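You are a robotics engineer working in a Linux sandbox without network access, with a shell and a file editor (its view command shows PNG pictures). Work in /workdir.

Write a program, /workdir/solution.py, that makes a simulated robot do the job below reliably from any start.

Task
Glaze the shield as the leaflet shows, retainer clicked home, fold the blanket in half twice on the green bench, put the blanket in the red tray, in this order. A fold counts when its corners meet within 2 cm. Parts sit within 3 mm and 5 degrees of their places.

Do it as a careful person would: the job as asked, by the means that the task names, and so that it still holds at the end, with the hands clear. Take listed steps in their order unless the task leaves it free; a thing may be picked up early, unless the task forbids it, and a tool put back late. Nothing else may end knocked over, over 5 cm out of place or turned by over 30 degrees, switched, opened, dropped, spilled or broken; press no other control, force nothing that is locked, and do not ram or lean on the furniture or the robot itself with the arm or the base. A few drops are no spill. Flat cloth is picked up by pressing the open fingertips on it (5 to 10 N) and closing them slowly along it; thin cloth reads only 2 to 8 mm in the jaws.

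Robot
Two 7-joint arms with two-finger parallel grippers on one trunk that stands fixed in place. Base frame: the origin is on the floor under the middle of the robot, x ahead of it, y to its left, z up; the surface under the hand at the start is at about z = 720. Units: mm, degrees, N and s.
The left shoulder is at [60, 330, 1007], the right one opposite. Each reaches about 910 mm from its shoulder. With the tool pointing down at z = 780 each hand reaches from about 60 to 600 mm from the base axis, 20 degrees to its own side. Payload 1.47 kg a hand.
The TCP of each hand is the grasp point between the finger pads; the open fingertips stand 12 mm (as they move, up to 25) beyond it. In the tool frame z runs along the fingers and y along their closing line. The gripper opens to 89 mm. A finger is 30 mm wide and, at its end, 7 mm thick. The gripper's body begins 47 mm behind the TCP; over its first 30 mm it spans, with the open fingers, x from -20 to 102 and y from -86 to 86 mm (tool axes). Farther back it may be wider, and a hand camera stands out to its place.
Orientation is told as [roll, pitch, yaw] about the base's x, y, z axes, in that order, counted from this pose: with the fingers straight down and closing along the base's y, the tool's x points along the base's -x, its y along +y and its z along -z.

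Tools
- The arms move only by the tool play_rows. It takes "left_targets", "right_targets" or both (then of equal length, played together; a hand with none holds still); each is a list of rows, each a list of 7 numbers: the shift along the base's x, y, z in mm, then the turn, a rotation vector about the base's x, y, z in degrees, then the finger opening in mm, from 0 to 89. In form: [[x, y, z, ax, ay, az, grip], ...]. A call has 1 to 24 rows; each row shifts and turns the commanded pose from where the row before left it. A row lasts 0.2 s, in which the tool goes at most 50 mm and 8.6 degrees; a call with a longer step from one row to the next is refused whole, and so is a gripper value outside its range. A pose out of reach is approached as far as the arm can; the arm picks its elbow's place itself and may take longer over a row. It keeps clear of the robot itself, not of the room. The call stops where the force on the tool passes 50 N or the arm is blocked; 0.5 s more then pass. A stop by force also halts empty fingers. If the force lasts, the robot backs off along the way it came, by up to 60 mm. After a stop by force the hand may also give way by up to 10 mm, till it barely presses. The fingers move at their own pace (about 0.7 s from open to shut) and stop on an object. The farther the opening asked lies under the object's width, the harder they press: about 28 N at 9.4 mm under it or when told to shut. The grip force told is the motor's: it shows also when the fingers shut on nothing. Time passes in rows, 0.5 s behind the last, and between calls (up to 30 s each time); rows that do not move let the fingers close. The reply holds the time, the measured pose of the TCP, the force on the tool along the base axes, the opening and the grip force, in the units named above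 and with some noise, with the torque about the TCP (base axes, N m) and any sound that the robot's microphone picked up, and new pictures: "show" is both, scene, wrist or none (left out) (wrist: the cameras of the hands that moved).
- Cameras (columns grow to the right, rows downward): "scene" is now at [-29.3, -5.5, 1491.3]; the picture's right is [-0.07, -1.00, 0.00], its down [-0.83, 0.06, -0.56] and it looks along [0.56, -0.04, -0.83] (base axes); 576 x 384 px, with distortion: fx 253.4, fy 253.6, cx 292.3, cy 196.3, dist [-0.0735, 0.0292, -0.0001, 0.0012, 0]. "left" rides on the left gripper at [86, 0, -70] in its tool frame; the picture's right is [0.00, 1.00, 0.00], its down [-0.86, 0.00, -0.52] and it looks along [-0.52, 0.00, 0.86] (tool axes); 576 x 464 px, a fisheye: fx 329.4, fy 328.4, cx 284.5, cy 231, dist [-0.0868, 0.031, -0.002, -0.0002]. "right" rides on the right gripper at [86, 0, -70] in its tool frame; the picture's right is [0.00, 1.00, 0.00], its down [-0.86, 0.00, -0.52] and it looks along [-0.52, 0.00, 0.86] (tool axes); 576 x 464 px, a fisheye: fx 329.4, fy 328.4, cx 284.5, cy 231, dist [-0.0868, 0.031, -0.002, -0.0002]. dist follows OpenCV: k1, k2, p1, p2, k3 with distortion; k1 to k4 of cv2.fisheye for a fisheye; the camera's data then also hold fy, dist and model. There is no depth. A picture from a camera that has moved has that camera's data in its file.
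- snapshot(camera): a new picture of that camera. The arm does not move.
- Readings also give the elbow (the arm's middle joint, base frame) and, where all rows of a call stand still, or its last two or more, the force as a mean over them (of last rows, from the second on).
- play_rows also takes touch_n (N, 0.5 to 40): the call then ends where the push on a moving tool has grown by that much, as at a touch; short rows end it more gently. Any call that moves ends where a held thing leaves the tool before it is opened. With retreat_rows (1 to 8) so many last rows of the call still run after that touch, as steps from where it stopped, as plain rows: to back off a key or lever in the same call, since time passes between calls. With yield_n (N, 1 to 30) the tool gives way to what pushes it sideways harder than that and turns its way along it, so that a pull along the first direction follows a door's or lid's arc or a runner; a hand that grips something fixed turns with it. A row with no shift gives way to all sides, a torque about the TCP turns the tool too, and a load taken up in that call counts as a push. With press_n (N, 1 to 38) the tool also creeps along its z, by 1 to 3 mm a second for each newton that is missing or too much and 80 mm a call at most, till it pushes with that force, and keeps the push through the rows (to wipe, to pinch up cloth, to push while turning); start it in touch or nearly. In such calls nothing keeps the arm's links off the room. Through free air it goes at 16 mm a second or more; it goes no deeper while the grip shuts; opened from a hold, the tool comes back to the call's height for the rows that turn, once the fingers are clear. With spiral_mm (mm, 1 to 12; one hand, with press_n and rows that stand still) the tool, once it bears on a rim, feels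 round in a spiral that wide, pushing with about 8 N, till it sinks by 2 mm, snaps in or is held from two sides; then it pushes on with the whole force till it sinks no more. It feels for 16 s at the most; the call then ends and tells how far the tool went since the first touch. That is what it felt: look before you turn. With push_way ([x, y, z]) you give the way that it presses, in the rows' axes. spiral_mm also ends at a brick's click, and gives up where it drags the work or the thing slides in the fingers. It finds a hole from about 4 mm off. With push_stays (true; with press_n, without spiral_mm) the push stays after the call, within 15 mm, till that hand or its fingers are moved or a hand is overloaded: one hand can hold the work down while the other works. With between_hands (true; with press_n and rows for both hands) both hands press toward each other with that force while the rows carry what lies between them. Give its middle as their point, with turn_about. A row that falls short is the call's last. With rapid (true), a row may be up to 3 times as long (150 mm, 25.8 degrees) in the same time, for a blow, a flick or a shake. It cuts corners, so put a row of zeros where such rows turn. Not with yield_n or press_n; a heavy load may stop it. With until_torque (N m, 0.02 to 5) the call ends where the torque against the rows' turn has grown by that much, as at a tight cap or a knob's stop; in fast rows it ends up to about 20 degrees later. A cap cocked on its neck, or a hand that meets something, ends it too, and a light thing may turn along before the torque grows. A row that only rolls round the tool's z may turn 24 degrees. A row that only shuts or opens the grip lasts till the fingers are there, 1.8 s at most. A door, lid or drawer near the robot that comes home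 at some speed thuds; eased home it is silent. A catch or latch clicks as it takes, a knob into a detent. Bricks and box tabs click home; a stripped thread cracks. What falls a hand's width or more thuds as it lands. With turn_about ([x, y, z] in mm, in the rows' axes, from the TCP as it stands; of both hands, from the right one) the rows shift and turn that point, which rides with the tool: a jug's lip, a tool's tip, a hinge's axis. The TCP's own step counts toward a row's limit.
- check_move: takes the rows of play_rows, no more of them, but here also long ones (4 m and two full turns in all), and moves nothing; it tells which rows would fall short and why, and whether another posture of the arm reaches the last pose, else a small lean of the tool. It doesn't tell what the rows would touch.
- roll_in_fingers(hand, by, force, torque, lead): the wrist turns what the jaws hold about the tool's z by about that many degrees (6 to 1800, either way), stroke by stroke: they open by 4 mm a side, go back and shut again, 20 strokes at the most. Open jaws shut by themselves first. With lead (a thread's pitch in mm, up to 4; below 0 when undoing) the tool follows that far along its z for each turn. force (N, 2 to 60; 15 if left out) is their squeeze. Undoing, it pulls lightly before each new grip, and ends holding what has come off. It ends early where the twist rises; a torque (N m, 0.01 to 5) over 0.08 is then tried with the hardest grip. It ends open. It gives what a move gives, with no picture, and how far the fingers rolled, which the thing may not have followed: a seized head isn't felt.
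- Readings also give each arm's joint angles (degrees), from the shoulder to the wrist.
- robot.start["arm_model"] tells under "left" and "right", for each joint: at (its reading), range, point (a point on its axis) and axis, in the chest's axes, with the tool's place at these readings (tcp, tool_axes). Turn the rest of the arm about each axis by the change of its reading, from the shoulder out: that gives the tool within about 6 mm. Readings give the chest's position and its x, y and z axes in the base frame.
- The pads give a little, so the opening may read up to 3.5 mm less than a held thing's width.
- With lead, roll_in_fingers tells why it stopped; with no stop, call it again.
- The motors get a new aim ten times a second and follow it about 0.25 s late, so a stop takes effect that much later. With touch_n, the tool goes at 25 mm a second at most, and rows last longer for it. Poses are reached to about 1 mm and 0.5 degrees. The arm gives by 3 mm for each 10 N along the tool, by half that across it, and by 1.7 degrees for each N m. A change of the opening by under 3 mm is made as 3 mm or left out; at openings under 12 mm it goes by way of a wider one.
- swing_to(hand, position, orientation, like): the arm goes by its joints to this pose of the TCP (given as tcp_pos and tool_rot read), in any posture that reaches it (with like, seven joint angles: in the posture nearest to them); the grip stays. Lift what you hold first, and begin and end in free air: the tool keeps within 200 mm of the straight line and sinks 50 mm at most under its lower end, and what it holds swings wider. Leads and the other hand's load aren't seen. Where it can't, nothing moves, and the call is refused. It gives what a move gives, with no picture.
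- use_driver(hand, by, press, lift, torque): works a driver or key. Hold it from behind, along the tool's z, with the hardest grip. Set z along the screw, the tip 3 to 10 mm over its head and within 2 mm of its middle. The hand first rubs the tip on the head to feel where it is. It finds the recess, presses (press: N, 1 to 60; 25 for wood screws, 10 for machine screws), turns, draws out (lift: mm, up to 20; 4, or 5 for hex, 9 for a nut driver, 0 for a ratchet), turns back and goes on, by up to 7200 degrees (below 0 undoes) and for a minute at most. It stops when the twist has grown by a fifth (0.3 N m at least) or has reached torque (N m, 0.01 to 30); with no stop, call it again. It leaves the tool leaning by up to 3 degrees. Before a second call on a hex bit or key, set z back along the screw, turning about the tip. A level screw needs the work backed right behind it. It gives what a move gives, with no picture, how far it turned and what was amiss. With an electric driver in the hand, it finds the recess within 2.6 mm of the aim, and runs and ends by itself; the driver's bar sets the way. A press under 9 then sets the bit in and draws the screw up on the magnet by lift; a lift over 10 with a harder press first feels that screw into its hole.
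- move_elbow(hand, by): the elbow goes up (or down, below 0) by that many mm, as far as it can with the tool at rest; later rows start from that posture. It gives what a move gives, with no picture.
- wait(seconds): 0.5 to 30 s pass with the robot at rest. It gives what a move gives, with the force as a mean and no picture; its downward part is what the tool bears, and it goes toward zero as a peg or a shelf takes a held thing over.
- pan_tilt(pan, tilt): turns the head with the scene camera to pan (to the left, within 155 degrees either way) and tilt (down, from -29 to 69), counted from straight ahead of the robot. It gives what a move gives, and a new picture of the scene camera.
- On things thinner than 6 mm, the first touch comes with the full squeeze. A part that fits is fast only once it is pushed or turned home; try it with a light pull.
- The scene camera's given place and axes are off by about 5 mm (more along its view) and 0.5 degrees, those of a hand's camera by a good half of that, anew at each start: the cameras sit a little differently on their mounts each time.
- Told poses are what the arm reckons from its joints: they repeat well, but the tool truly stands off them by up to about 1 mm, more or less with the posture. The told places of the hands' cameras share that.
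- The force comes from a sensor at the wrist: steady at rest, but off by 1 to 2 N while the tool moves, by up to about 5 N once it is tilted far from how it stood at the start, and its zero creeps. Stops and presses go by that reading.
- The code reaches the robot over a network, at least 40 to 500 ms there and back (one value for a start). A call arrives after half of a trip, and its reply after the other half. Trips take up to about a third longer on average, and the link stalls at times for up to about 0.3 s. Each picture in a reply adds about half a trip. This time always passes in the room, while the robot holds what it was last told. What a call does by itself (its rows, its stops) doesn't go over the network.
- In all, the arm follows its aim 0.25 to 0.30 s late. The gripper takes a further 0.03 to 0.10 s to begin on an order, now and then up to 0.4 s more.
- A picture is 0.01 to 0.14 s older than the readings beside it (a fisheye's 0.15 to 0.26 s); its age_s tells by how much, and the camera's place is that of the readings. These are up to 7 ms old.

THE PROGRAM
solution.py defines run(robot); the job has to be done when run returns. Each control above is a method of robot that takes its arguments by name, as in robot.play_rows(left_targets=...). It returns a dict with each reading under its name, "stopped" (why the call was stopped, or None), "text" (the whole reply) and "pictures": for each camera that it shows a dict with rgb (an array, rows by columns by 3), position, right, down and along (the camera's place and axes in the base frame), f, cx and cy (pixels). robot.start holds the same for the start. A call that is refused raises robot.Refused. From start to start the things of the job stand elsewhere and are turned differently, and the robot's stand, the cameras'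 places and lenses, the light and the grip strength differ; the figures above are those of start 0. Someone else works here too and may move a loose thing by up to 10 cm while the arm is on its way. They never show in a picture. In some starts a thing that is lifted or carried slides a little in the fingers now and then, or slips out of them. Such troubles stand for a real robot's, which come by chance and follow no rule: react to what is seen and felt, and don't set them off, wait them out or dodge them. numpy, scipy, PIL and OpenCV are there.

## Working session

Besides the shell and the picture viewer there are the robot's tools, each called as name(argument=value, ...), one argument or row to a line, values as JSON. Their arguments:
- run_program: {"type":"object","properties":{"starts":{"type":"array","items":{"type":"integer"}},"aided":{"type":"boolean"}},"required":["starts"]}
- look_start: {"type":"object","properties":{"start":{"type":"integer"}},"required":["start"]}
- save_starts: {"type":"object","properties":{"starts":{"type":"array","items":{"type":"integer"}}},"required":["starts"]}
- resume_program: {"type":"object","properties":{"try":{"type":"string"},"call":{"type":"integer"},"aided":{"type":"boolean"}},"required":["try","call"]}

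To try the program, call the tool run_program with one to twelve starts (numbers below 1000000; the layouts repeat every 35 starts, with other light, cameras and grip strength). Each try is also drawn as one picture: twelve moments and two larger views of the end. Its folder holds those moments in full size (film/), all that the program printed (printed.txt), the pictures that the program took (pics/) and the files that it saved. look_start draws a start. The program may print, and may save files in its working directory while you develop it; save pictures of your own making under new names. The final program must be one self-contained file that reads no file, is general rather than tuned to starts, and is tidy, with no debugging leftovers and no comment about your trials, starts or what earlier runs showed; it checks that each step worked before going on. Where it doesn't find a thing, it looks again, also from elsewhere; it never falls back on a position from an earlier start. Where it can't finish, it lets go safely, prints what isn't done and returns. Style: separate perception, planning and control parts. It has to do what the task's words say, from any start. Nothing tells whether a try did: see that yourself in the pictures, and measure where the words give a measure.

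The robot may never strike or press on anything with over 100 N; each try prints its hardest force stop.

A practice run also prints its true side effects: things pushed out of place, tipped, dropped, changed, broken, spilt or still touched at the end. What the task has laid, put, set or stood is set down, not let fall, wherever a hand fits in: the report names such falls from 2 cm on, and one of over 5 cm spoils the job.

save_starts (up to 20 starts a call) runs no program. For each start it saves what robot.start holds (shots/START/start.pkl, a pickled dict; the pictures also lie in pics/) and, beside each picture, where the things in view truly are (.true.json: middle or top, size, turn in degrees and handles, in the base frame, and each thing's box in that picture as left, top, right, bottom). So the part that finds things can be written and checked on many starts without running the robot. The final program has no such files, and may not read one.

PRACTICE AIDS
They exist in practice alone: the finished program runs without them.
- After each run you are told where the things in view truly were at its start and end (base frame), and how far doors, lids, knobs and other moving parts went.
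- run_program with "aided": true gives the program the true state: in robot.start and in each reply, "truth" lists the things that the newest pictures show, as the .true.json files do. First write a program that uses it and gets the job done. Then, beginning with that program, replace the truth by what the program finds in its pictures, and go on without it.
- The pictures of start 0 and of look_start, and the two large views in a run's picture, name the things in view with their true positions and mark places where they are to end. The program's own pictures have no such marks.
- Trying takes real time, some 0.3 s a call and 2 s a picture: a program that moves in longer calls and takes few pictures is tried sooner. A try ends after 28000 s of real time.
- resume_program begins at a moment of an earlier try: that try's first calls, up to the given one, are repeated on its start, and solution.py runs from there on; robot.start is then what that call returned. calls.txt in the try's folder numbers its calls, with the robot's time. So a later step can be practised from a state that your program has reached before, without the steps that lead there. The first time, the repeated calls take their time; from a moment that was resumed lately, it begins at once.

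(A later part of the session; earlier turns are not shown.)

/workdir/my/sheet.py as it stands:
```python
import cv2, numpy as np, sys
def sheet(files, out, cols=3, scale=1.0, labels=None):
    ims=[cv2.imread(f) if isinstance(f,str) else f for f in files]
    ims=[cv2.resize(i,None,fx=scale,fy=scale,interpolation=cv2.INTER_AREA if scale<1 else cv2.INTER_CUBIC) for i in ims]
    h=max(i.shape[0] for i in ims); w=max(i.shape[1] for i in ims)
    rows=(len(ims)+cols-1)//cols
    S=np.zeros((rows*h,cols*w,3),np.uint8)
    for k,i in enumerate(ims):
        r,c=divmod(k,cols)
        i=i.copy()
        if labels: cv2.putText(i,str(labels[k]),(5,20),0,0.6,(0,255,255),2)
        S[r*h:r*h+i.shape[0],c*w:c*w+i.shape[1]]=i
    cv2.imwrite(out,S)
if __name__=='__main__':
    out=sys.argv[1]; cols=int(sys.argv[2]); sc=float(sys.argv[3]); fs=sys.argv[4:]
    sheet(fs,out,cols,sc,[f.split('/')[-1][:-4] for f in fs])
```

```bash
cd /workdir; python3 -c "
import json,pickle,numpy as np
for k in range(35):
    T={}
    for c in ['scene','left','right']:
        for o in json.load(open(f'shots/{k}/pics/000_{c}.true.json'))['things']:
            T[(o['name'],tuple(o.get('centre',o.get('top'))))]=o
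    g=lambda n:[o for (a,b),o in T.items() if a==n]
    tr=g('blanket tray')[0]['top']; s=np.array([tr[0]+96,tr[1]+725])
    sh=g('hand shield')
    f=lambda o:'(%4d %4d %4d)'%(o['centre'][0]-s[0],o['centre'][1]-s[1],o.get('yaw',0))
    b=g('blanket')[0]
    print(k,s[:2],[f(o) for o in sh],'R',*[f(o) for o in g('lens retainer')],'F',*[f(o) for o in g('filter lens')],'C',*[f(o) for o in g('cover lens')],'B',f(b),b['lies_open'], set(a for a,b in T)-{'cover lens','filter lens','lens retainer','blanket','green bench','blanket tray','hand shield','red tray'} or '')
"
```

```text
0 [656. 315.] ['(   0    0  -90)'] R (-235 -194   42) F (-262   -2   -3) C (-279  -90   -5) (-271   75    0) B ( -59 -432    0) 0.23 
1 [706. 315.] ['(   0    0  -90)'] R (-218 -204   -4) F (-271  -10    0) C (-273 -101    7) (-269   74   -3) B (-152 -407    0) 0.27 
2 [706. 415.] ['(   0    0  -90)'] R (-215 -204    3) F (-263  -12    4) C (-265  -87    0) (-269   69   -4) B ( -94 -432    0) 0.33 
3 [656. 415.] ['(   0    0  -90)'] R (-187 -207  -16) F (-271  -10    0) C (-259  -93    0) (-278   76   -3) B ( -74 -426    0) 0.32 
4 [656. 415.] ['(   0    0  -90)'] R (-203 -188 -166) F (-276   -5    6) C (-269 -100    0) (-271   75    0) B (-108 -431    0) 0.33 
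5 [656. 315.] ['(   0    0  -90)'] R ( -96 -159    0) F (-266  -16   -3) C (-267  -88    1) (-277   74    8) B (-144 -429    0) 0.25 
6 [656. 365.] ['(   0    0  -90)'] R (-315 -372  102) F (-267  -14    7) C (-271  -95    0) (-280   81    9) B ( -49 -369    0) 0.24 
7 [706. 315.] ['(   0    0  -90)'] R (-278 -189  -36) F (-280   -2    1) C (-271  -95    0) (-269   80   -5) B (-165 -416    0) 0.31 
8 [756. 365.] ['(   0    0  -90)'] R (-261 -200    4) F (-268  -17    3) C (-271  -95    0) (-268   78    0) B (-107 -390    0) 0.34 
9 [756. 365.] ['(   0    0  -90)'] R (-260 -206   -8) F (-273   -7    3) C (-279  -94   -3) (-279   80    0) B (-119 -392    0) 0.29 
10 [656. 415.] ['(   0    0  -90)'] R (-229 -186   -1) F (-264   -8    4) C (-278  -96  -13) (-276   75   14) B (-138 -433    0) 0.25 
11 [756. 315.] [] R (-234 -193   37) F (-268   -3   -3) C (-274  -92    1) (-276   69   -5) B ( -32 -412    0) 0.27 
12 [656. 315.] ['(   0    0  -90)'] R (-173 -221    2) F (-265   -6    6) C (-264 -102   -1) (-268   76    3) B (-114 -408    0) 0.3 
13 [756. 365.] ['(   0    0  -90)'] R (-306 -221   68) F (-275   -3    3) C (-271  -95    0) (-266   72    1) B ( -65 -397    0) 0.3 
14 [656. 315.] ['(   0    0  -90)'] R (-208 -209 -172) F (-280  -15   -1) C (-281  -99  -10) (-282   71    3) B ( -90 -427    0) 0.22 
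15 [756. 315.] [] R (-244 -192  -20) F (-267   -3   -1) C (-261  -95    4) (-271   75    0) B (-147 -407    0) 0.29 
16 [706. 415.] ['(   0    0  -90)'] R (-162 -184  -10) F (-267   -4    6) C (-275  -99   -4) (-261   74    3) B (-156 -425    0) 0.33 
17 [706. 265.] ['(   0    0  -90)'] R (-146 -196   -3) F (-269  -17   -6) C (-259  -97   -1) (-278   70   -5) B (-174 -386    0) 0.23 
18 [756. 415.] ['(   0    0  -90)'] R (-299 -242  -78) F (-269   -5   -2) C (-269  -98  -11) (-270   71    9) B (-111 -435    0) 0.3 
19 [656. 465.] ['(   0    0  -90)'] R (-247 -188   21) F (-268   -4    2) C (-273  -98    7) (-273   81    4) B (-159 -432    0) 0.26 {'leaflet'}
20 [656. 415.] ['(   0    0  -90)'] R (-144 -176  -10) F (-271   -6    7) C (-271  -95    0) (-271   75    0) B ( -56 -410    0) 0.25 {'leaflet'}
21 [756. 415.] ['(   0    0  -90)'] R (-212 -194   -1) F (-275   -7   -2) C (-261  -91   10) (-281   72   13) B ( -98 -439    0) 0.31 
22 [706. 265.] ['(   0    0  -90)'] R (-157 -211  -11) F (-268   -5   -5) C (-282  -95    2) (-273   74    3) B (-107 -390    0) 0.34 
23 [756. 415.] [] R (-240 -201   14) F (-266  -14    8) C (-264 -101    7) (-268   69    1) B (-119 -423    0) 0.27 
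24 [656. 315.] ['(   0    0  -90)'] R (-230 -173  -14) F (-263   -4    5) C (-267  -88   -2) (-271   75    0) B ( -75 -412    0) 0.22 
25 [706. 315.] ['(   0    0  -90)'] R (-183 -197   29) F (-281  -14    5) C (-267  -96    4) (-274   81    5) B (-113 -442    0) 0.25 
26 [756. 415.] [] R (-218 -204   19) F (-271  -10    0) C (-271  -95   -9) (-282   79    7) B (-122 -416    0) 0.26 
27 [656. 465.] ['(   0    0  -90)'] R (-177 -202 -155) F (-272   -3   -3) C (-265  -97    5) (-269   83   -3) B (-107 -390    0) 0.34 {'leaflet'}
28 [706. 315.] ['(   0    0  -90)'] R (-261 -190   -6) F (-266   -6    0) C (-270  -87    2) (-276   70   -8) B ( -86 -392    0) 0.24 
29 [756. 415.] ['(   0    0  -90)'] R (-137 -163    0) F (-277   -9   -3) C (-271  -95    0) (-260   68    0) B (-111 -448    0) 0.3 
30 [756. 465.] ['(   0    0  -90)'] R (-146 -210  -18) F (-268   -8    2) C (-279  -93   -8) (-282   81   -8) B ( -75 -409    0) 0.23 
31 [706. 465.] ['(   0    0  -90)'] R (-184 -196   92) F (-267  -11  -10) C (-261 -101    1) (-271   75    0) B (-132 -414    0) 0.3 
32 [656. 315.] ['(   0    0  -90)'] R (-329 -242   88) F (-266  -14   -6) C (-269  -97    3) (-271   75    0) B ( -38 -341    0) 0.23 
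33 [756. 465.] [] R (-267 -206 -162) F (-267   -9    7) C (-268 -101    2) (-275   70    8) B ( -41 -400    0) 0.25 
34 [656. 315.] ['(   0    0  -90)'] R (-249 -176   14) F (-267  -10   -6) C (-275  -89    8) (-271   75    0) B (-150 -416    0) 0.24 
```

look_start(
  start=3,
)

```text
time_s: 0.0
left_tcp_pos: [436.4, 432.2, 1048.9]
left_tool_rot: [0.0, -0.1, -0.1]
left_force: [0.0, 0.0, 0.0]
left_ft_torque: [0.0, 0.0, 0.0]
left_grip_width: 88.8
left_gripper_force: 0.1
left_joint angles: [-62.8, -23.6, 39.5, 120.7, 15.1, 78.3, 151.0]
left_elbow: [52.8, 243.8, 1291.9]
right_tcp_pos: [462.7, -8.5, 1024.7]
right_tool_rot: [0.0, 0.0, 0.0]
right_force: [0.0, 0.0, 0.0]
right_ft_torque: [0.0, 0.0, 0.0]
right_grip_width: 88.8
right_gripper_force: 0.1
right_joint angles: [27.2, 7.3, 12.3, 98.8, -1.6, 74.1, -140.2]
right_elbow: [133.1, -280.0, 1291.0]
chest position: [0.1, -0.0, 1007.1]
chest axes: [[1.0, 0.0, 0.0], [0.0, 1.0, 0.0], [0.0, 0.0, 1.0]]
head pan, tilt: [6.4, 55.8]
pictures: runs/003_start3/pics/000_scene.png, runs/003_start3/pics/000_right.png, runs/003_start3/pics/000_left.png
```

```bash
cd /workdir; mkdir -p src; cat > src/base0.py <<'E'
import time
import numpy as np
import cv2
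from scipy.spatial.transform import Rotation as Rot

R0 = np.diag([-1.0, 1.0, -1.0])
def rpy(r=0, p=0, y=0):
    return Rot.from_euler('xyz', [r, p, y], degrees=True).as_matrix() @ R0

class Bot:
    def __init__(s, robot):
        s.r = robot; s.last = robot.start
        s.grip = {h: float(robot.start[h + '_grip_width']) for h in ('left', 'right')}
    def pos(s, h): return np.array(s.last[h + '_tcp_pos'], float)
    def rot(s, h): return rpy(*s.last[h + '_tool_rot'])
    def play(s, **k):
        s.last = s.r.play_rows(**k)
        if s.last['stopped']: print('STOP', s.last['stopped'])
        return s.last
    def move(s, goals, step=40, turn=8, **k):
        plan = {}
        n = 1
        for h, (p, R, g) in goals.items():
            d = np.zeros(3) if p is None else np.array(p, float) - s.pos(h)
            w = np.zeros(3) if R is None else Rot.from_matrix(R @ s.rot(h).T).as_rotvec(degrees=True)
            if g is not None: s.grip[h] = g
            plan[h] = (d, w)
            n = max(n, int(np.ceil(np.linalg.norm(d) / step)), int(np.ceil(np.linalg.norm(w) / turn)))
        left = n
        while left:
            m = min(left, 24); left -= m
            kk = dict(k)
            if left: kk.pop('show', None)
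            r = s.play(**{h + '_targets': [[*(d / n), *(w / n), s.grip[h]]] * m for h, (d, w) in plan.items()}, **kk)
            if r['stopped']: break
        return s.last
    def go(s, h, p=None, R=None, g=None, **k):
        return s.move({h: (p, R, g)}, **k)
    def snap(s, c):
        return s.r.snapshot(camera=c)
    def tell(s, h, tag=''):
        L = s.last
        print(tag, h, 't', L['time_s'], 'p', L[h + '_tcp_pos'], 'r', L[h + '_tool_rot'], 'F', L[h + '_force'], 'w', L[h + '_grip_width'], L[h + '_gripper_force'], 'q', L[h + '_joint angles'], 'stop', L['stopped'])
E
cat > src/ex1.py <<'E'
def run(robot):
    import os, sys
    print(os.getcwd(), os.listdir('.'), sys.version, os.cpu_count())
    b = Bot(robot)
    t0=time.time()
    r=b.move({'left': ([600, 315, 900], rpy(0, 31, 0), None), 'right': ([640, -250, 950], rpy(0, -30, 0), None)}, show='both')
    print(r['text']); print([k for k in r]); print(time.time()-t0)
    b.move({'left': ([560, 315, 800], rpy(0, 31, 0), None), 'right': ([720, -200, 930], rpy(0, -35, 0), None)}, show='wrist')
    b.tell('left'); b.tell('right')
    b.move({'left': ([600, 315, 800], rpy(0, 0, 0), None), 'right': ([720, -320, 930], rpy(0, -35, 0), None)}, show='wrist')
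    b.tell('left'); b.tell('right')
    b.move({'left': ([380, 315, 820], rpy(0, 20, 0), None), 'right': ([720, -320, 840], rpy(0, -35, 0), None)}, show='wrist')
    b.tell('left'); b.tell('right')
    b.move({'left': ([421, 121, 780], rpy(0, 0, 42), None), 'right': ([720, -200, 850], rpy(0, -35, 0), None)}, show='wrist')
    b.tell('left'); b.tell('right')
    b.move({'left': ([421, 121, 780], rpy(0, 0, -48), None), 'right': ([560, -120, 950], rpy(0, 20, 0), None)}, show='wrist')
    b.tell('left'); b.tell('right')
    b.move({'left': ([560, 315, 800], rpy(0, 0, -90), None), 'right': ([400, -450, 1000], rpy(0, 0, 0), None)}, show='both')
    b.tell('left'); b.tell('right')
    print(robot.check_move(left_targets=[[300,0,0,0,0,0,50]]))
    print(time.time()-t0)
E
cat src/base0.py src/ex1.py > solution.py
```

```text
(no output)
```

run_program(
  starts=[0],
  aided=true,
)

```text
start 0: the program ran to its end; ended at 21 s after 8 calls; force stops 0; side effects: none; picture: runs/004_start0/film.png
truly, at the start (base frame, mm): cover lens middle [377.0, 225.0, 733.0], turned -5.0 degrees; cover lens middle [385.0, 390.0, 733.0], turned 0.0 degrees; filter lens middle [394.0, 313.0, 733.0], turned -3.0 degrees; lens retainer middle [421.0, 121.0, 726.0], turned 42.0 degrees; blanket middle [597.0, -117.0, 742.0], its own corners [[621.0, -40.0, 721.0], [708.0, -153.0, 722.0], [467.0, -163.0, 721.0], [516.0, -3.0, 721.0]], 23% lying open; green bench top [645.0, -20.0, 720.0], turned -90.0 degrees; blanket tray top [560.0, -410.0, 724.0], turned -90.0 degrees; red tray middle [560.0, -410.0, 737.0], turned -90.0 degrees; hand shield middle [656.0, 315.0, 744.0], turned -90.0 degrees
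truly, at the end (base frame, mm): cover lens middle [377.0, 225.0, 733.0], turned -5.0 degrees; cover lens middle [385.0, 390.0, 733.0], turned 0.0 degrees; filter lens middle [394.0, 313.0, 733.0], turned -3.0 degrees; lens retainer middle [421.0, 121.0, 726.0], turned 42.0 degrees; blanket middle [597.0, -117.0, 742.0], its own corners [[621.0, -40.0, 721.0], [708.0, -153.0, 722.0], [467.0, -163.0, 721.0], [516.0, -3.0, 721.0]], 23% lying open; green bench top [645.0, -20.0, 720.0], turned -90.0 degrees; blanket tray top [560.0, -410.0, 724.0], turned -90.0 degrees; hand shield middle [656.0, 315.0, 744.0], turned -90.0 degrees; red tray middle [560.0, -410.0, 737.0], turned -90.0 degrees; leaflet middle [890.0, -256.0, 853.0], turned -91.0 degrees
one
 right t 17.4 p [559.7, -119.8, 949.2] r [0.2, 19.9, 0.2] F [0.1, 0.3, -0.6] w 89.0 0.2 q [5.6, 32.9, 20.4, 75.1, -2.6, 92.0, -155.2] stop None
 left t 20.2 p [473.7, 193.4, 787.3] r [-0.1, 0.0, -63.9] F [-0.2, 0.1, -0.2] w 89.0 0.0 q [-60.1, 80.6, 90.8, 128.9, -82.1, 84.7, -175.4] stop None
 right t 20.2 p [495.8, -250.1, 969.6] r [-0.2, 12.2, 0.2] F [-0.1, 0.4, -0.1] w 89.0 0.0 q [-7.2, 4.8, 17.2, 109.4, 0.5, 78.1, -170.2] stop None
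{'stopped': None, 'text': 'left hand would fall short: row 1 (row 1: joint 7 at its end (1 is at the shoulder); short by 290.0 mm and 0.0 degrees; no clear posture reaches the last pose from here; it does with the tool turned by [7.0, -13.0, 0.0] degrees about the base axes)', 'left hand would fall short': 'row 1 (row 1: joint 7 at its end (1 is at the shoulder); short by 290.0 mm and 0.0 degrees; no clear posture reaches the last pose from here; it does with the tool turned by [7.0, -13.0, 0.0] degrees about the base axes)', 'truth': [{'name': 'cover lens', 'centre': [377.0, 225.0, 733.0], 'size': [108.0, 50.0, 2.0], 'yaw': -5.0, 'tilt': 0, 'foot_top_z': [732.0, 734.0]}, {'name': 'cover lens', 'centre': [385.0, 390.0, 733.0], 'size': [108.0, 50.0, 2.0], 'yaw': 0.0, 'tilt': 0, 'foot_top_z': [732.0, 734.0]}, {'name': 'filter lens', 'centre': [394.0, 313.0, 733.0], 'size': [108.0, 50.0, 3.0], 'yaw': -3.0, 'tilt': 0, 'foot_top_z': [732.0, 735.0]}, {'name': 'lens retainer', 'centre': [421.0, 121.0, 726.0], 'size': [108.0, 50.0, 13.0], 'yaw': 42.0, 'tilt': 0, 'foot_top_z': [720.0, 733.0]}, {'name': 'blanket', 'centre': [597.0, -117.0, 742.0], 'corners': [[468.0, -202.0, 735.0], [708.0, -153.0, 722.0], [661.0, -23.0, 752.0], [516.0, -3.0, 721.0]], 'top_z': 803.0, 'own_corners': [[621.0, -40.0, 721.0], [708.0, -153.0, 722.0], [467.0, -163.0, 721.0], [516.0, -3.0, 721.0]], 'lies_open': 0.23}, {'name': 'green bench', 'top': [645.0, -20.0, 720.0], 'size': [1200.0, 700.0], 'yaw': -90.0}, {'name': 'blanket tray', 'top': [560.0, -410.0, 724.0], 'size': [264.0, 264.0], 'yaw': -90.0}, {'name': 'hand shield', 'centre': [656.0, 315.0, 744.0], 'size': [205.0, 362.0, 42.0], 'yaw': -90.0, 'tilt': 0, 'foot_top_z': [723.0, 765.0]}, {'name': 'red tray', 'centre': [560.0, -410.0, 737.0], 'size':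 [270.0, 270.0, 35.0], 'yaw': -90.0, 'tilt': 0, 'foot_top_z': [720.0, 755.0]}, {'name': 'leaflet', 'centre': [890.0, -256.0, 853.0], 'size': [420.0, 193.0, 265.0], 'yaw': -91.0, 'tilt': 0, 'foot_top_z': [720.0, 985.0]}], 'pictures': {}}
44.54060626029968
```

```bash
cd /workdir; ls runs/004_start0 runs/004_start0/pics; cut -c1-400 runs/004_start0/printed.txt | head -60; cat runs/004_start0/calls.txt | cut -c1-200
```

```text
runs/004_start0:
calls.txt
film
film.png
pics
printed.txt
solution.py

runs/004_start0/pics:
000_left.json
000_left.png
000_right.json
000_right.png
000_scene.json
000_scene.png
001_left.json
001_left.png
001_right.json
001_right.png
001_scene.json
001_scene.png
002_left.json
002_left.png
002_right.json
002_right.png
003_left.json
003_left.png
003_right.json
003_right.png
004_left.json
004_left.png
004_right.json
004_right.png
006_left.json
006_left.png
006_right.json
006_right.png
007_left.json
007_left.png
007_right.json
007_right.png
009_left.json
009_left.png
009_right.json
009_right.png
009_scene.json
009_scene.png
/workdir/runs/004_start0 ['.link', 'solution.py', 'printed.txt', 'pics'] 3.13.15 (main, Aug  5 2026, 12:25:43) [GCC 15.3.0] 2
time_s: 3.2
left_tcp_pos: [600.0, 314.4, 901.3]
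left_tool_rot: [-0.1, 30.8, 0.0]
left_force: [0.1, 0.2, -0.1]
left_ft_torque: [-0.03, -0.01, 0.04]
left_grip_width: 89.0
left_gripper_force: 0.1
left_joint angles: [-3.9, 47.4, 9.5, 58.3, -4.7, 105.6, -175.5]
left_elbow: [311.0, 337.9, 1166.9]
right_tcp_pos: [640.0, -249.9, 949.8]
right_tool_rot: [-0.2, -29.8, 0.2]
right_force: [0.2, 0.4, -0.3]
right_ft_torque: [-0.06, 0.01, -0.02]
right_grip_width: 89.0
right_gripper_force: 0.0
right_joint angles: [11.8, 7.0, -3.7, 123.5, -11.0, 20.3, -162.5]
right_elbow: [147.0, -315.0, 1290.8]
left joints allow a turn about the tool's z of: [0.0, -360.0]
right joints allow a turn about the tool's z of: [360.0, -10.0]
chest position: [0.1, -0.0, 1007.1]
chest axes: [[1.0, 0.0, 0.0], [0.0, 1.0, 0.0], [0.0, 0.0, 1.0]]
head pan, tilt: [-4.3, 56.1]
['stopped', 'text', 'time_s', 'left_tcp_pos', 'left_tool_rot', 'left_force', 'left_ft_torque', 'left_grip_width', 'left_gripper_force', 'left_joint angles', 'left_elbow', 'right_tcp_pos', 'right_tool_rot', 'right_force', 'right_ft_torque', 'right_grip_width', 'right_gripper_force', 'right_joint angles', 'right_elbow', "left joints allow a turn about the tool's z of", "right joints allow a turn abo
7.51378059387207
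 left t 5.3 p [560.2, 314.7, 799.4] r [-0.1, 31.2, 0.0] F [0.1, 0.3, -0.1] w 89.0 0.1 q [-6.0, 43.8, 10.2, 82.0, -5.3, 86.1, -174.8] stop None
 right t 5.3 p [719.8, -200.0, 930.1] r [0.1, -34.9, -0.1] F [0.2, 0.2, 0.1] w 89.0 0.1 q [16.2, 22.9, -5.4, 107.6, -17.1, 16.0, -153.0] stop None
 left t 8.0 p [600.2, 316.3, 799.3] r [0.4, 0.1, 0.1] F [0.0, 0.1, 0.1] w 89.0 0.1 q [-8.5, 26.7, 10.8, 111.2, -7.6, 42.9, -173.1] stop None
 right t 8.0 p [720.4, -319.6, 930.3] r [0.1, -34.9, -0.1] F [0.2, 0.2, 0.1] w 89.0 0.0 q [-10.8, 21.0, 11.6, 111.5, -15.0, 13.3, -167.7] stop None
 left t 11.3 p [379.5, 314.9, 820.6] r [-0.4, 19.9, 0.0] F [0.0, 0.4, -0.1] w 89.0 0.2 q [-67.8, 3.4, 69.9, 140.4, -2.3, 58.3, -175.8] stop None
 right t 11.3 p [719.7, -321.0, 840.8] r [0.1, -35.4, -0.1] F [0.1, 0.4, -0.1] w 89.0 0.0 q [-7.9, 31.0, 5.7, 112.6, -29.9, 1.4, -154.1] stop None
 left t 13.7 p [420.3, 120.9, 779.5] r [0.3, 0.1, 42.1] F [-0.2, 0.3, -0.5] w 89.0 0.0 q [-23.0, 17.4, 51.2, 138.7, -25.3, 33.1, -89.3] stop None
 right t 13.7 p [719.8, -200.0, 850.0] r [0.2, -35.0, -0.3] F [-0.2, 0.5, -0.1] w 89.0 0.0 q [12.6, 31.4, -3.6, 108.2, -32.8, 7.1, -138.3] stop None
 left t 17.4 p [422.6, 120.7, 780.0] r [0.0, -0.2, -48.1] F [-0.2, 0.2, -0.2] w 89.0 0.1 q [-38.4, 27.8, 66.3, 137.1, -42.7, 39.0, -167.3] stop None
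 right t 17.4 p [559.7, -119.8, 949.2] r [0.2, 19.9, 0.2] F [0.1, 0.3, -0.6] w 89.0 0.2 q [5.6, 32.9, 20.4, 75.1, -2.6, 92.0, -155.2] stop None
 left t 20.2 p [473.7, 193.4, 787.3] r [-0.1, 0.0, -63.9] F [-0.2, 0.1, -0.2] w 89.0 0.0 q [-60.1, 80.6, 90.8, 128.9, -82.1, 84.7, -175.4] stop None
 right t 20.2 p [495.8, -250.1, 969.6] r [-0.2, 12.2, 0.2] F [-0.1, 0.4, -0.1] w 89.0 0.0 q [-7.2, 4.8, 17.2, 109.4, 0.5, 78.1, -170.2] stop None
{'stopped': None, 'text': 'left hand would fall short: row 1 (row 1: joint 7 at its end (1 is at the shoulder); short by 290.0 mm and 0.0 degrees; no clear posture reaches the last pose from here; it does with the tool turned by [7.0, -13.0, 0.0] degrees about the base axes)', 'left hand would fall short': 'row 1 (row 1: joint 7 at its end (1 is at the shoulder); short by 290.0 mm and 0.0 degrees;
44.54060626029968
1 3.2 s play_rows
2 5.3 s play_rows
3 8.0 s play_rows
4 11.3 s play_rows
5 13.7 s play_rows
6 17.4 s play_rows
7 20.2 s play_rows
8 20.9 s check_move
```

```bash
cd /workdir; python3 -c "
import cv2,sys
sys.path.insert(0,'my')
from sheet import sheet
ims=[cv2.rotate(cv2.imread(f'runs/004_start0/pics/00{k}_right.png'),cv2.ROTATE_180) for k in (1,2,3,6)]
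sheet(ims,'my/a.png',2,1.7)
ims=[cv2.rotate(cv2.imread(f'runs/004_start0/pics/00{k}_left.png'),cv2.ROTATE_180) for k in (1,2,3,4,6,7)]
sheet(ims,'my/b.png',3,1.15)
"
```

```text
(no output)
```

View /workdir/my/a.png

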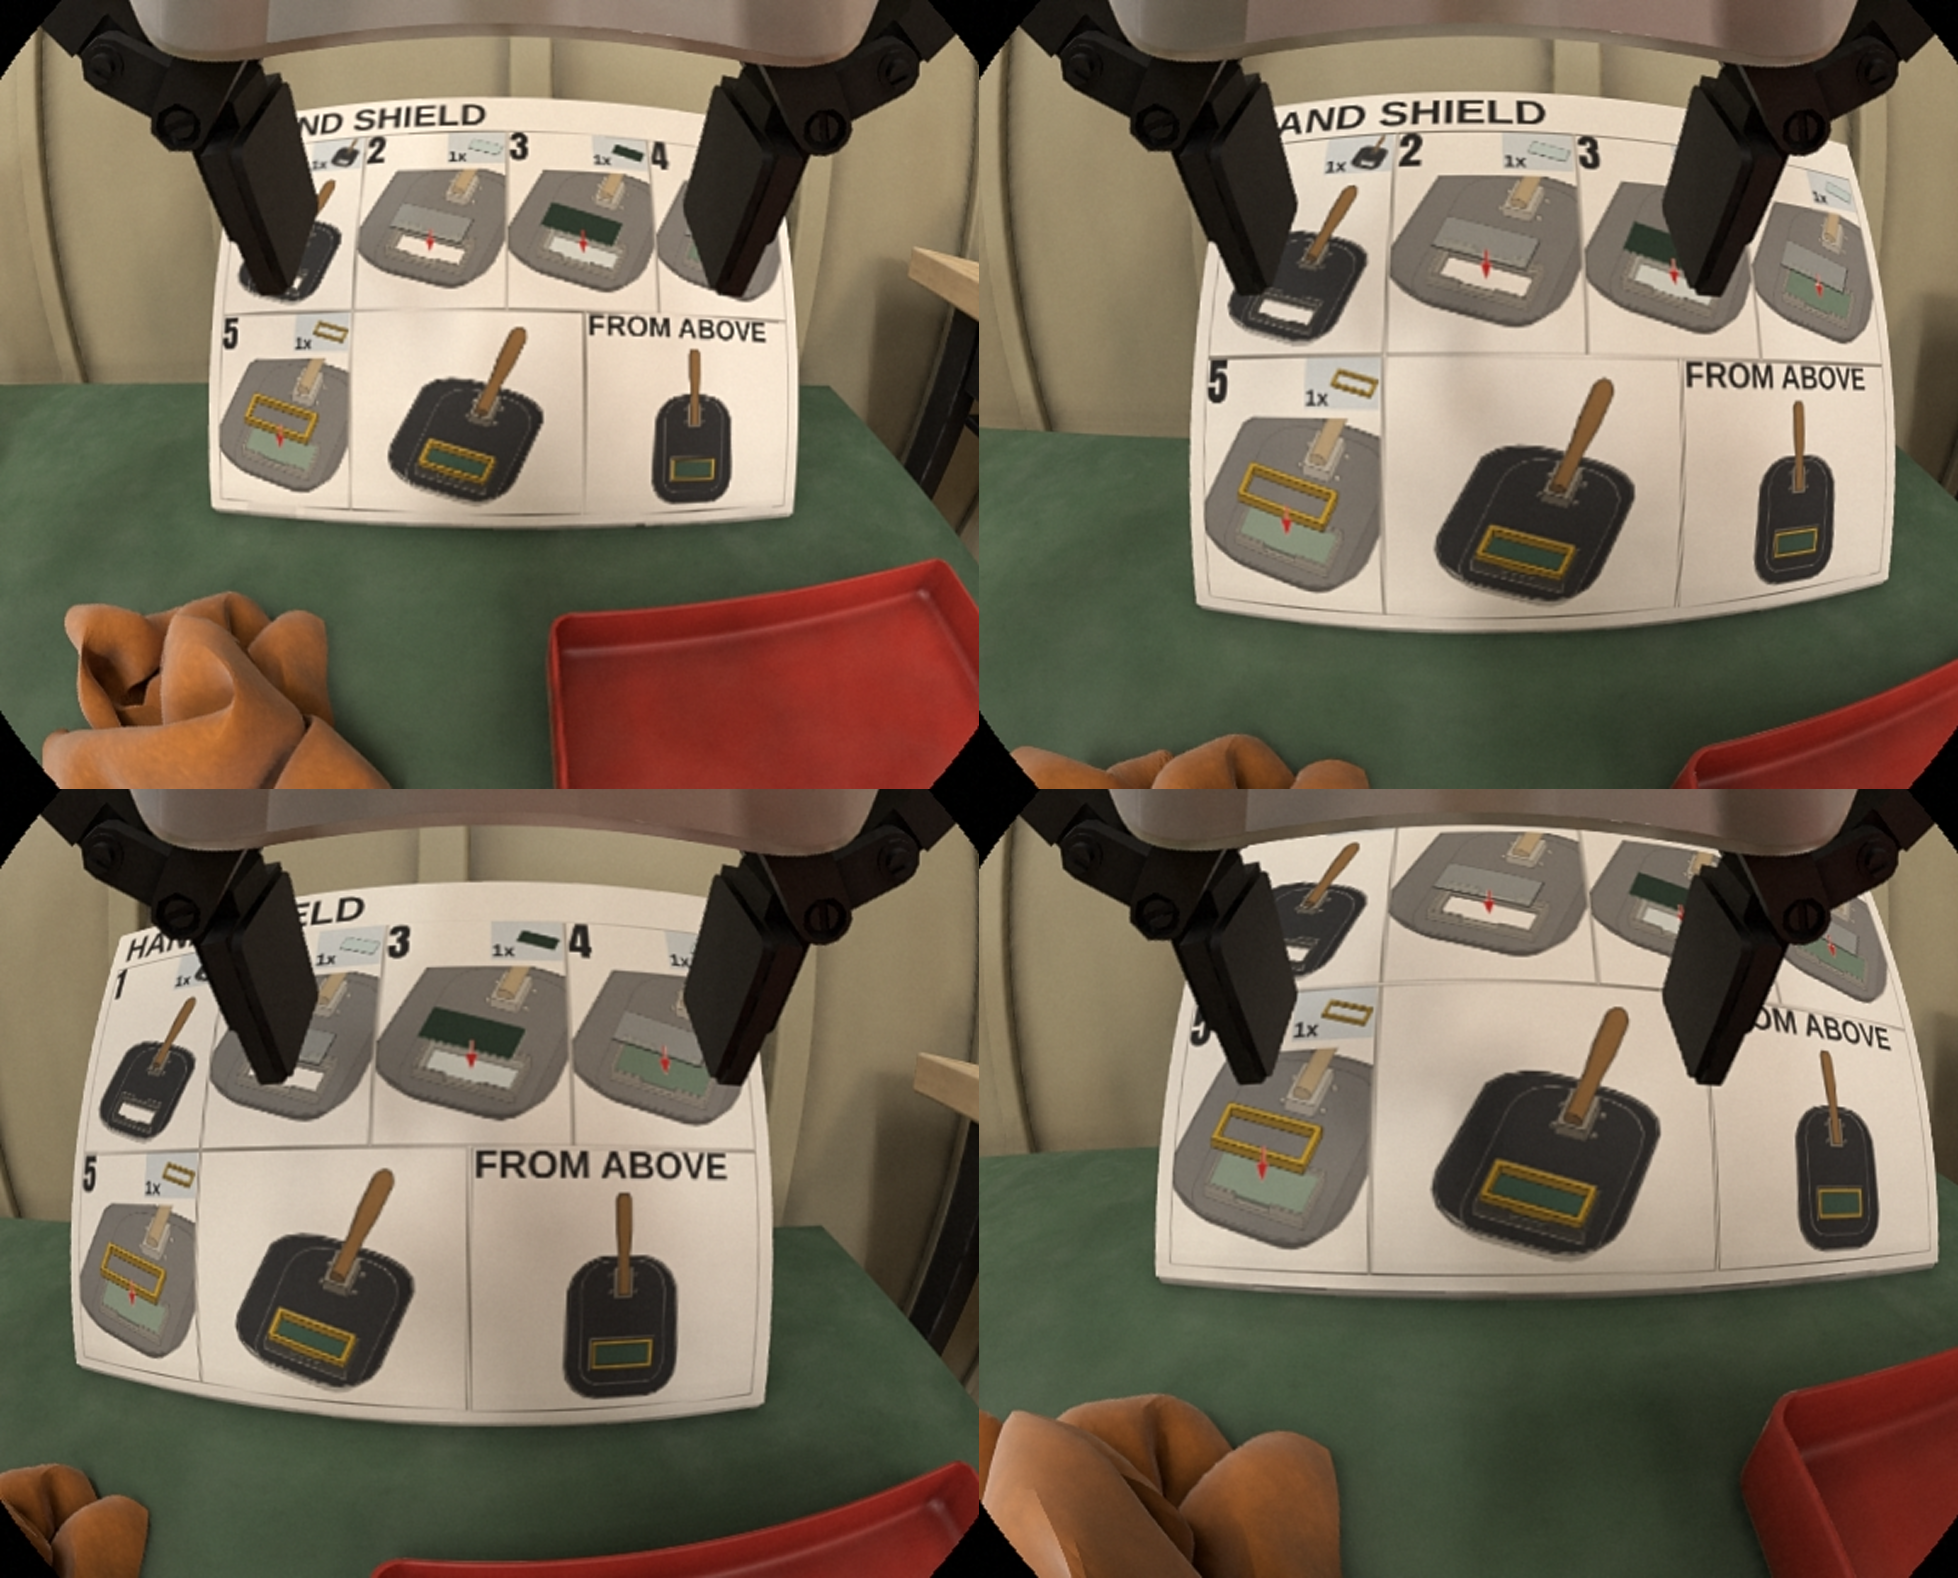

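View /workdir/my/b.png

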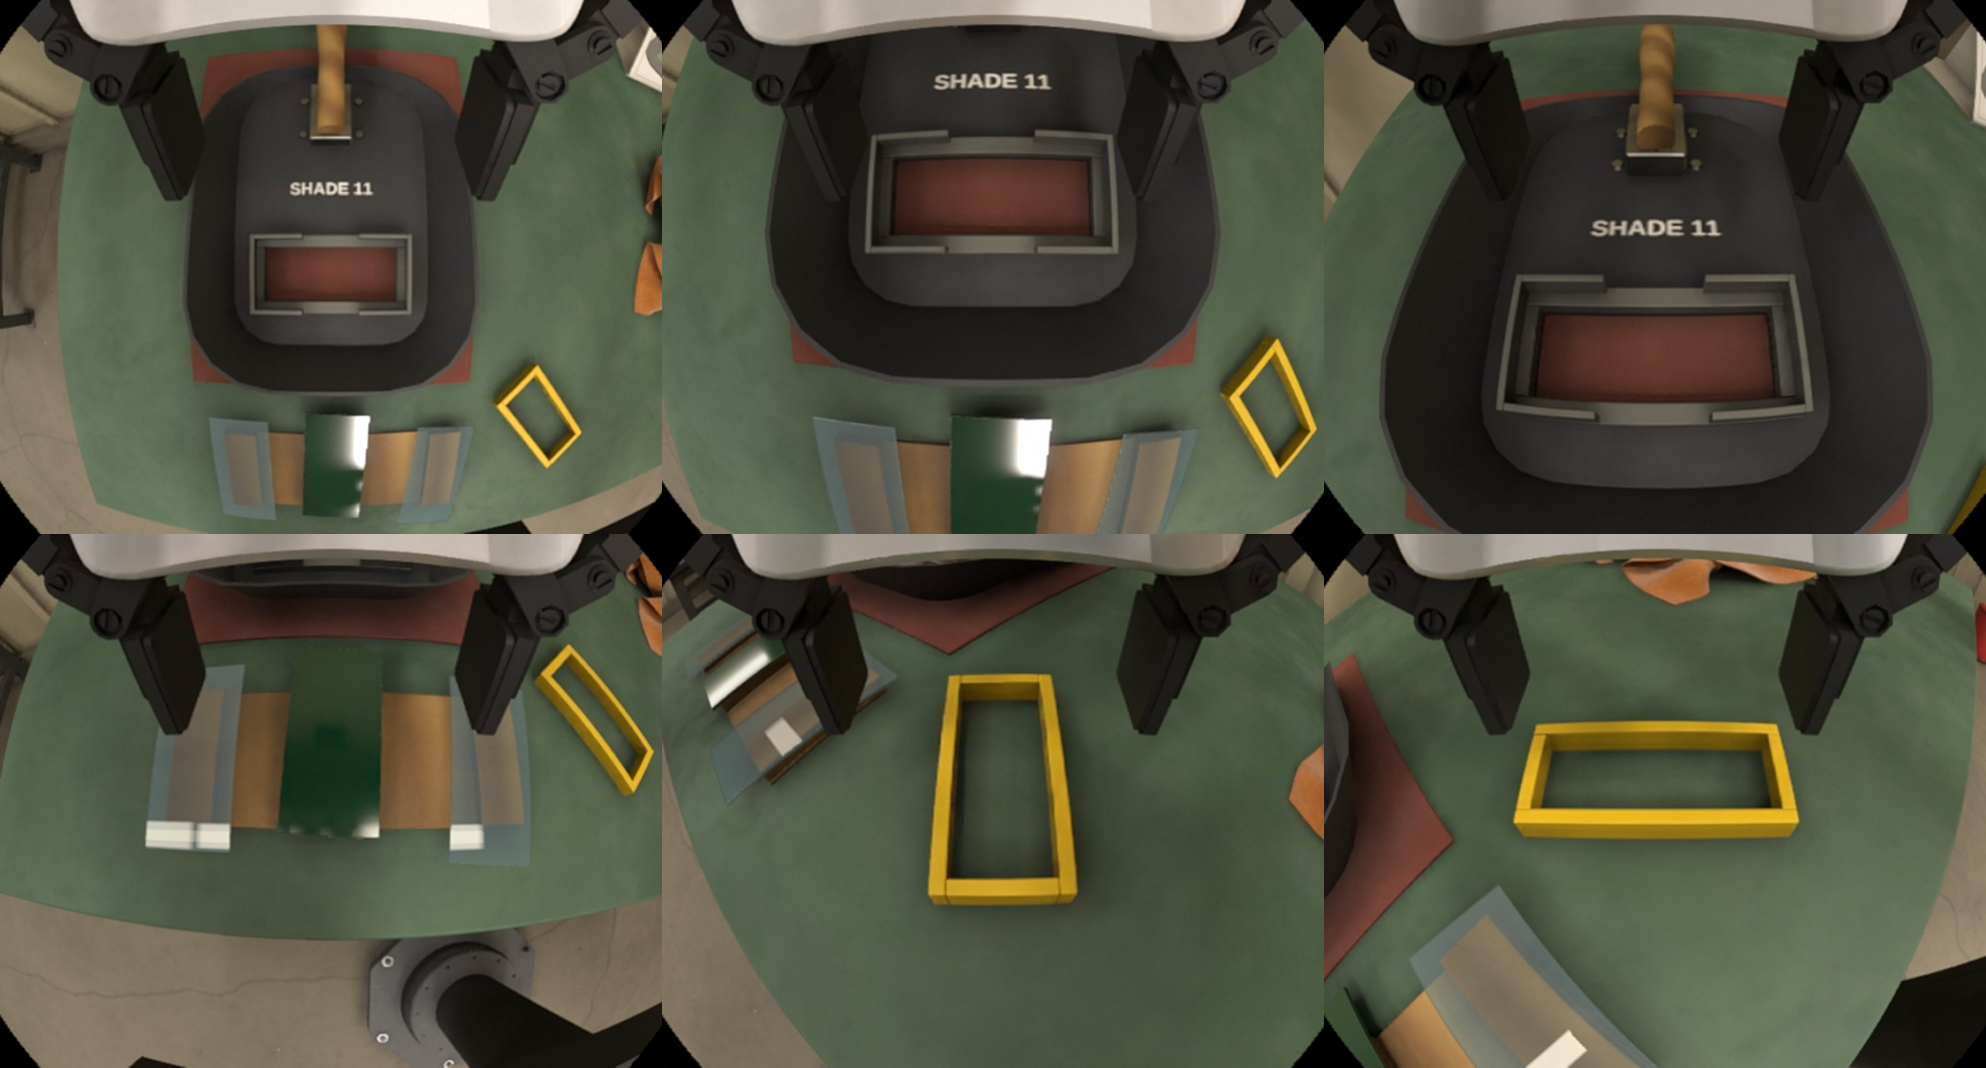

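```bash
cd /workdir; cat > my/cam.py <<'E'
import json, numpy as np, cv2
class Cam:
    def __init__(s, d, rgb=None):
        s.p=np.array(d['position'],float)
        M=np.array([d['right'],d['down'],d['along']],float)
        u,_,vt=np.linalg.svd(M); s.M=u@vt
        s.f=np.array([d['f'],d.get('fy',d['f'])]); s.c=np.array([d['cx'],d['cy']]); s.k=np.array(d['dist'],float); s.fish=d.get('model')=='fisheye'
        s.rgb=d.get('rgb') if rgb is None else rgb
    def project(s,P):
        q=(np.asarray(P,float)-s.p)@s.M.T
        x,y,z=q[...,0],q[...,1],q[...,2]
        k=s.k
        if s.fish:
            r=np.hypot(x,y)+1e-9; t=np.arctan2(r,z); t2=t*t
            g=t*(1+t2*(k[0]+t2*(k[1]+t2*(k[2]+t2*k[3]))))/r
            return np.stack([x*g,y*g],-1)*s.f+s.c
        z=np.maximum(z,1e-3); x=x/z;y=y/z;r2=x*x+y*y
        g=1+r2*(k[0]+r2*(k[1]+r2*k[4]))
        return np.stack([x*g+2*k[2]*x*y+k[3]*(r2+2*x*x),y*g+k[2]*(r2+2*y*y)+2*k[3]*x*y],-1)*s.f+s.c
    def ray(s,uv):
        uv=np.asarray(uv,float); n=(uv-s.c)/s.f; k=s.k
        if s.fish:
            rd=np.linalg.norm(n,axis=-1)+1e-9; t=rd.copy()
            for _ in range(10):
                t2=t*t; t=rd/(1+t2*(k[0]+t2*(k[1]+t2*(k[2]+t2*k[3]))))
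            d=np.concatenate([n*(np.sin(t)/rd)[...,None],np.cos(t)[...,None]],-1)
        else:
            x,y=n[...,0].copy(),n[...,1].copy()
            for _ in range(15):
                r2=x*x+y*y; g=1+r2*(k[0]+r2*(k[1]+r2*k[4]))
                x,y=(n[...,0]-2*k[2]*x*y-k[3]*(r2+2*x*x))/g,(n[...,1]-k[2]*(r2+2*y*y)-2*k[3]*x*y)/g
            d=np.stack([x,y,np.ones_like(x)],-1); d/=np.linalg.norm(d,axis=-1,keepdims=True)
        return d@s.M
    def hit(s,uv,z):
        d=s.ray(uv); return s.p+d*((z-s.p[2])/d[...,2])[...,None]
    def ortho(s,cx,cy,z,hx,hy,res):
        # up = +x, left = +y
        xs=cx+hx-(np.arange(int(2*hx/res))+.5)*res; ys=cy+hy-(np.arange(int(2*hy/res))+.5)*res
        X,Y=np.meshgrid(xs,ys,indexing='ij')
        uv=s.project(np.stack([X,Y,np.full_like(X,z)],-1)).astype(np.float32)
        return cv2.remap(s.rgb,uv[...,0],uv[...,1],cv2.INTER_CUBIC)
def load(path):
    path=path[:-4] if path.endswith('.png') else path
    return Cam(json.load(open(path+'.json')),cv2.imread(path+'.png')[...,::-1].copy())
def grid(im,cx,cy,hx,hy,res,step=10):
    im=im.copy()
    for x in range(int(np.ceil((cx-hx)/step))*step,int(cx+hx),step):
        r=int((cx+hx-x)/res); cv2.line(im,(0,r),(8,r),(255,255,0),1); cv2.putText(im,str(x),(10,r+4),0,0.35,(255,255,0),1)
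        for y in range(int(np.ceil((cy-hy)/step))*step,int(cy+hy),step):
            c=int((cy+hy-y)/res); cv2.circle(im,(c,r),1,(255,255,0),-1)
    for y in range(int(np.ceil((cy-hy)/step))*step,int(cy+hy),step):
        c=int((cy+hy-y)/res); cv2.line(im,(c,0),(c,8),(255,255,0),1); cv2.putText(im,str(y),(c-10,20),0,0.35,(255,255,0),1)
    return im
def tri(cams,uvs):
    A=np.zeros((3,3));b=np.zeros(3)
    for c,uv in zip(cams,uvs):
        d=c.ray(uv); P=np.eye(3)-np.outer(d,d); A+=P;b+=P@c.p
    X=np.linalg.solve(A,b)
    return X,[np.round(c.project(X)-uv,1) for c,uv in zip(cams,uvs)]
E
python3 -c "
import sys; sys.path.insert(0,'my')
from cam import *; from sheet import sheet
ims=[]
for k in (1,2,3):
    c=load(f'runs/004_start0/pics/00{k}_left'); print(c.p)
    im=c.ortho(560,315,740,50,75,0.16); im=(255*(im/255.)**0.6).astype(np.uint8)
    ims.append(grid(im,560,315,50,75,0.16)[...,::-1])
sheet(ims,'my/a.png',2,1)
"
```

```text
[ 562.4  314.5 1005.7]
[523.5 314.6 903.9]
[515.  315.5 869.3]
```

View /workdir/my/a.png

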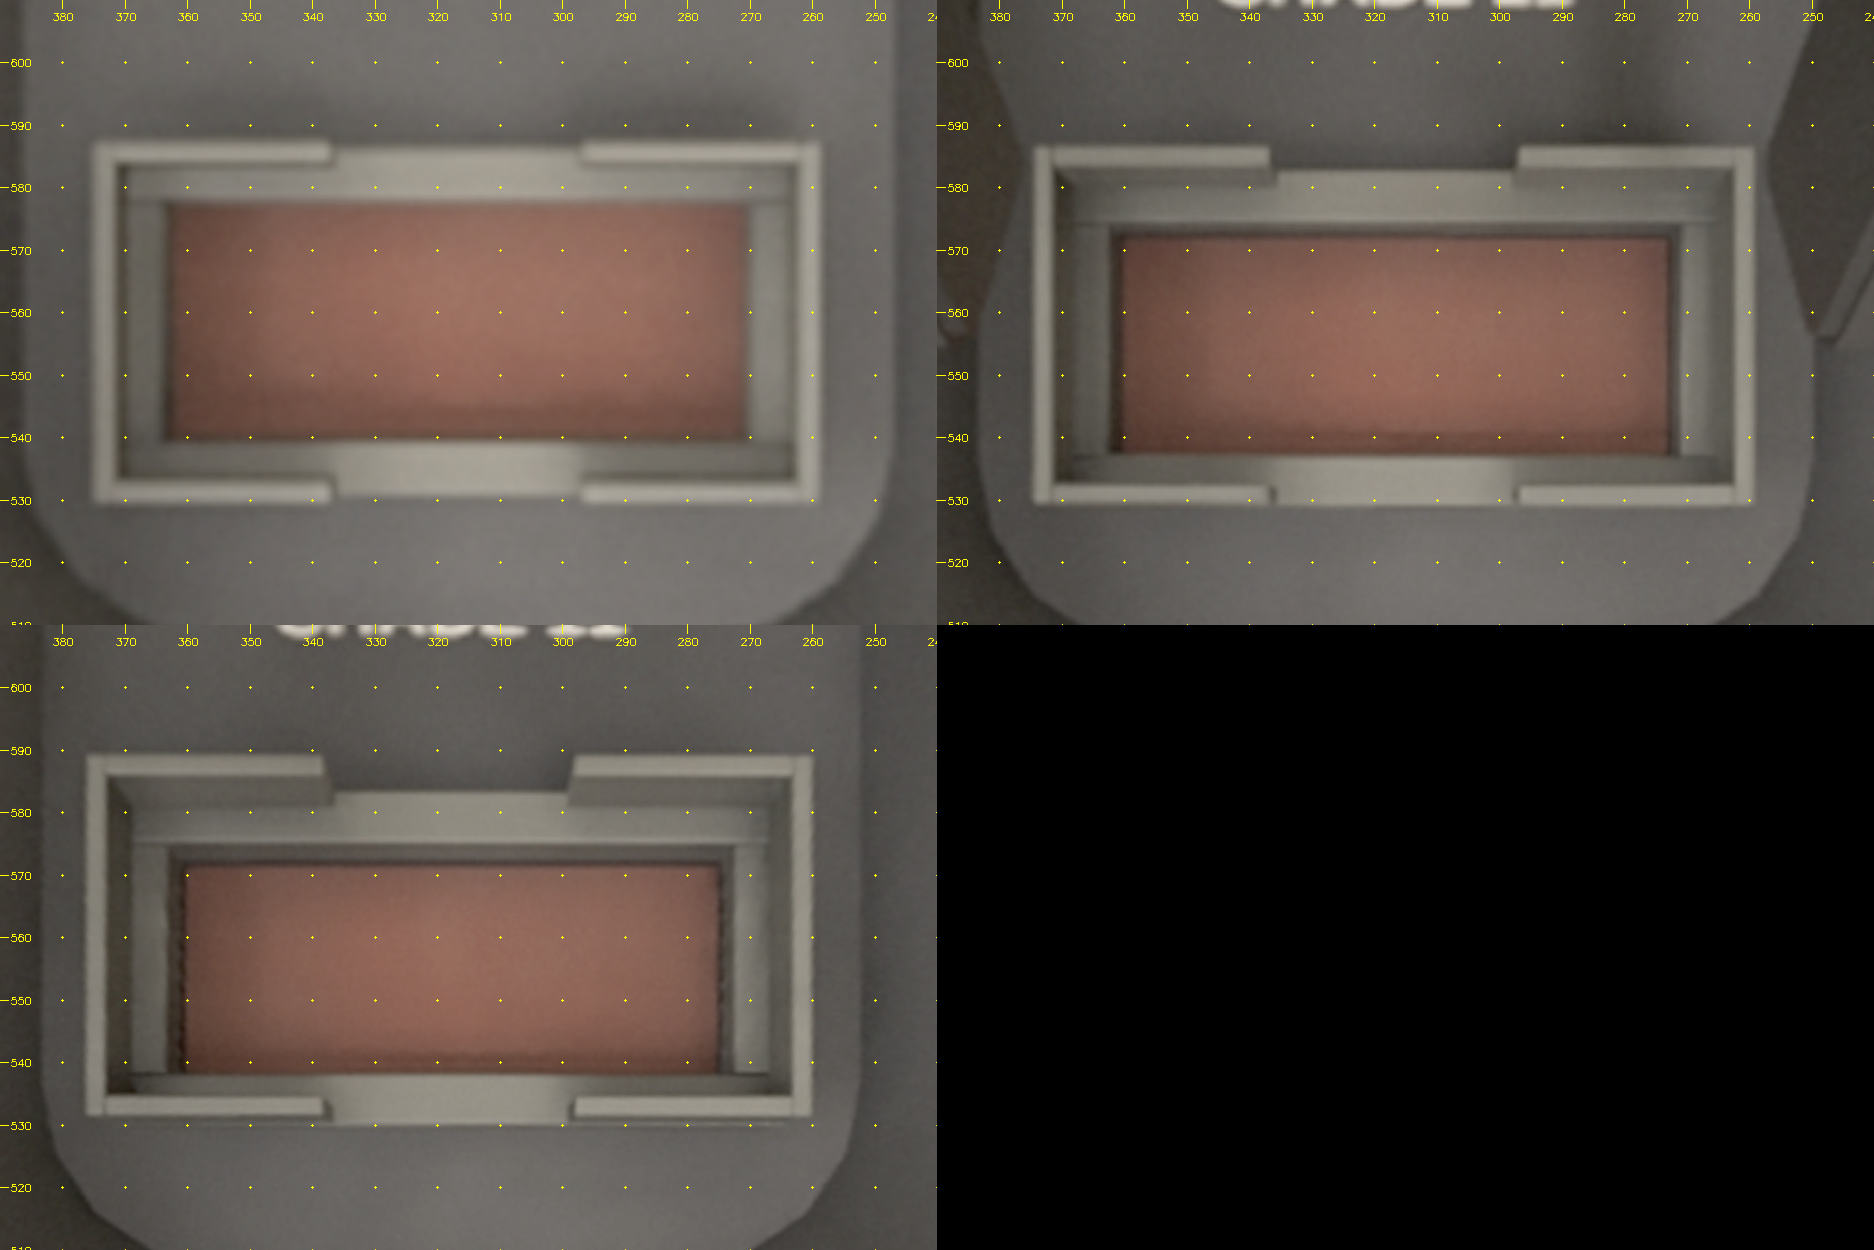

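```bash
cd /workdir; cat >> src/base0.py <<'E'
    def truth(s, name):
        return [t for t in s.last.get('truth', []) if t['name'] == name]
    def cloth(s, tag=''):
        t = s.truth('blanket')
        if t: print(tag, 'cloth', t[0]['own_corners'], t[0]['lies_open'], t[0]['top_z'], 'wall %.1f' % (time.time() - T0))
        return np.array(t[0]['own_corners']) if t else None
    def still(s, hs, n=2, **k):
        return s.play(**{h + '_targets': [[0] * 6 + [s.grip[h]]] * n for h in hs}, **k)
T0 = time.time()
E
cat > src/ex2.py <<'E'
def run(robot):
    b = Bot(robot)
    c = b.truth('blanket')[0]['centre']; b.cloth()
    b.move({'left': ([400, 350, 1050], rpy(0, 0, 0), None), 'right': ([c[0], c[1], 860], rpy(0, 0, 0), 70)})
    b.go('right', [c[0], c[1], 750], step=20); b.tell('right', 'down'); b.cloth()
    b.go('right', g=0); b.tell('right', 'shut'); b.cloth()
    b.go('right', [c[0], c[1], 900], step=25); b.tell('right', 'up'); b.cloth()
    b.go('right', [c[0]-50, c[1]+50, 1150], step=25, show='scene'); b.tell('right', 'up'); b.cloth()
    b.last = robot.wait(seconds=2); b.cloth(); b.tell('right', 'wait')
    b.snap('scene'); b.cloth()
    b.last = robot.swing_to(hand='left', position=[c[0]-50, c[1]+330, 930], orientation=[-70, 0, 0]); b.tell('left'); b.cloth()
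    print(b.last['text'])
    b.snap('left')
    b.snap('right')
    b.go('right', [c[0]+100, c[1]+50, 1000], step=25); b.cloth()
    b.go('right', [c[0]-200, c[1]+50, 760], step=25, show='both'); b.cloth()
    b.go('right', g=60); b.cloth()
    b.go('right', [c[0]-200, c[1]+50, 1000], rpy(0,10,0), step=45, show='both'); b.cloth()
E
cat src/base0.py src/ex2.py > solution.py
```

```text
(no output)
```

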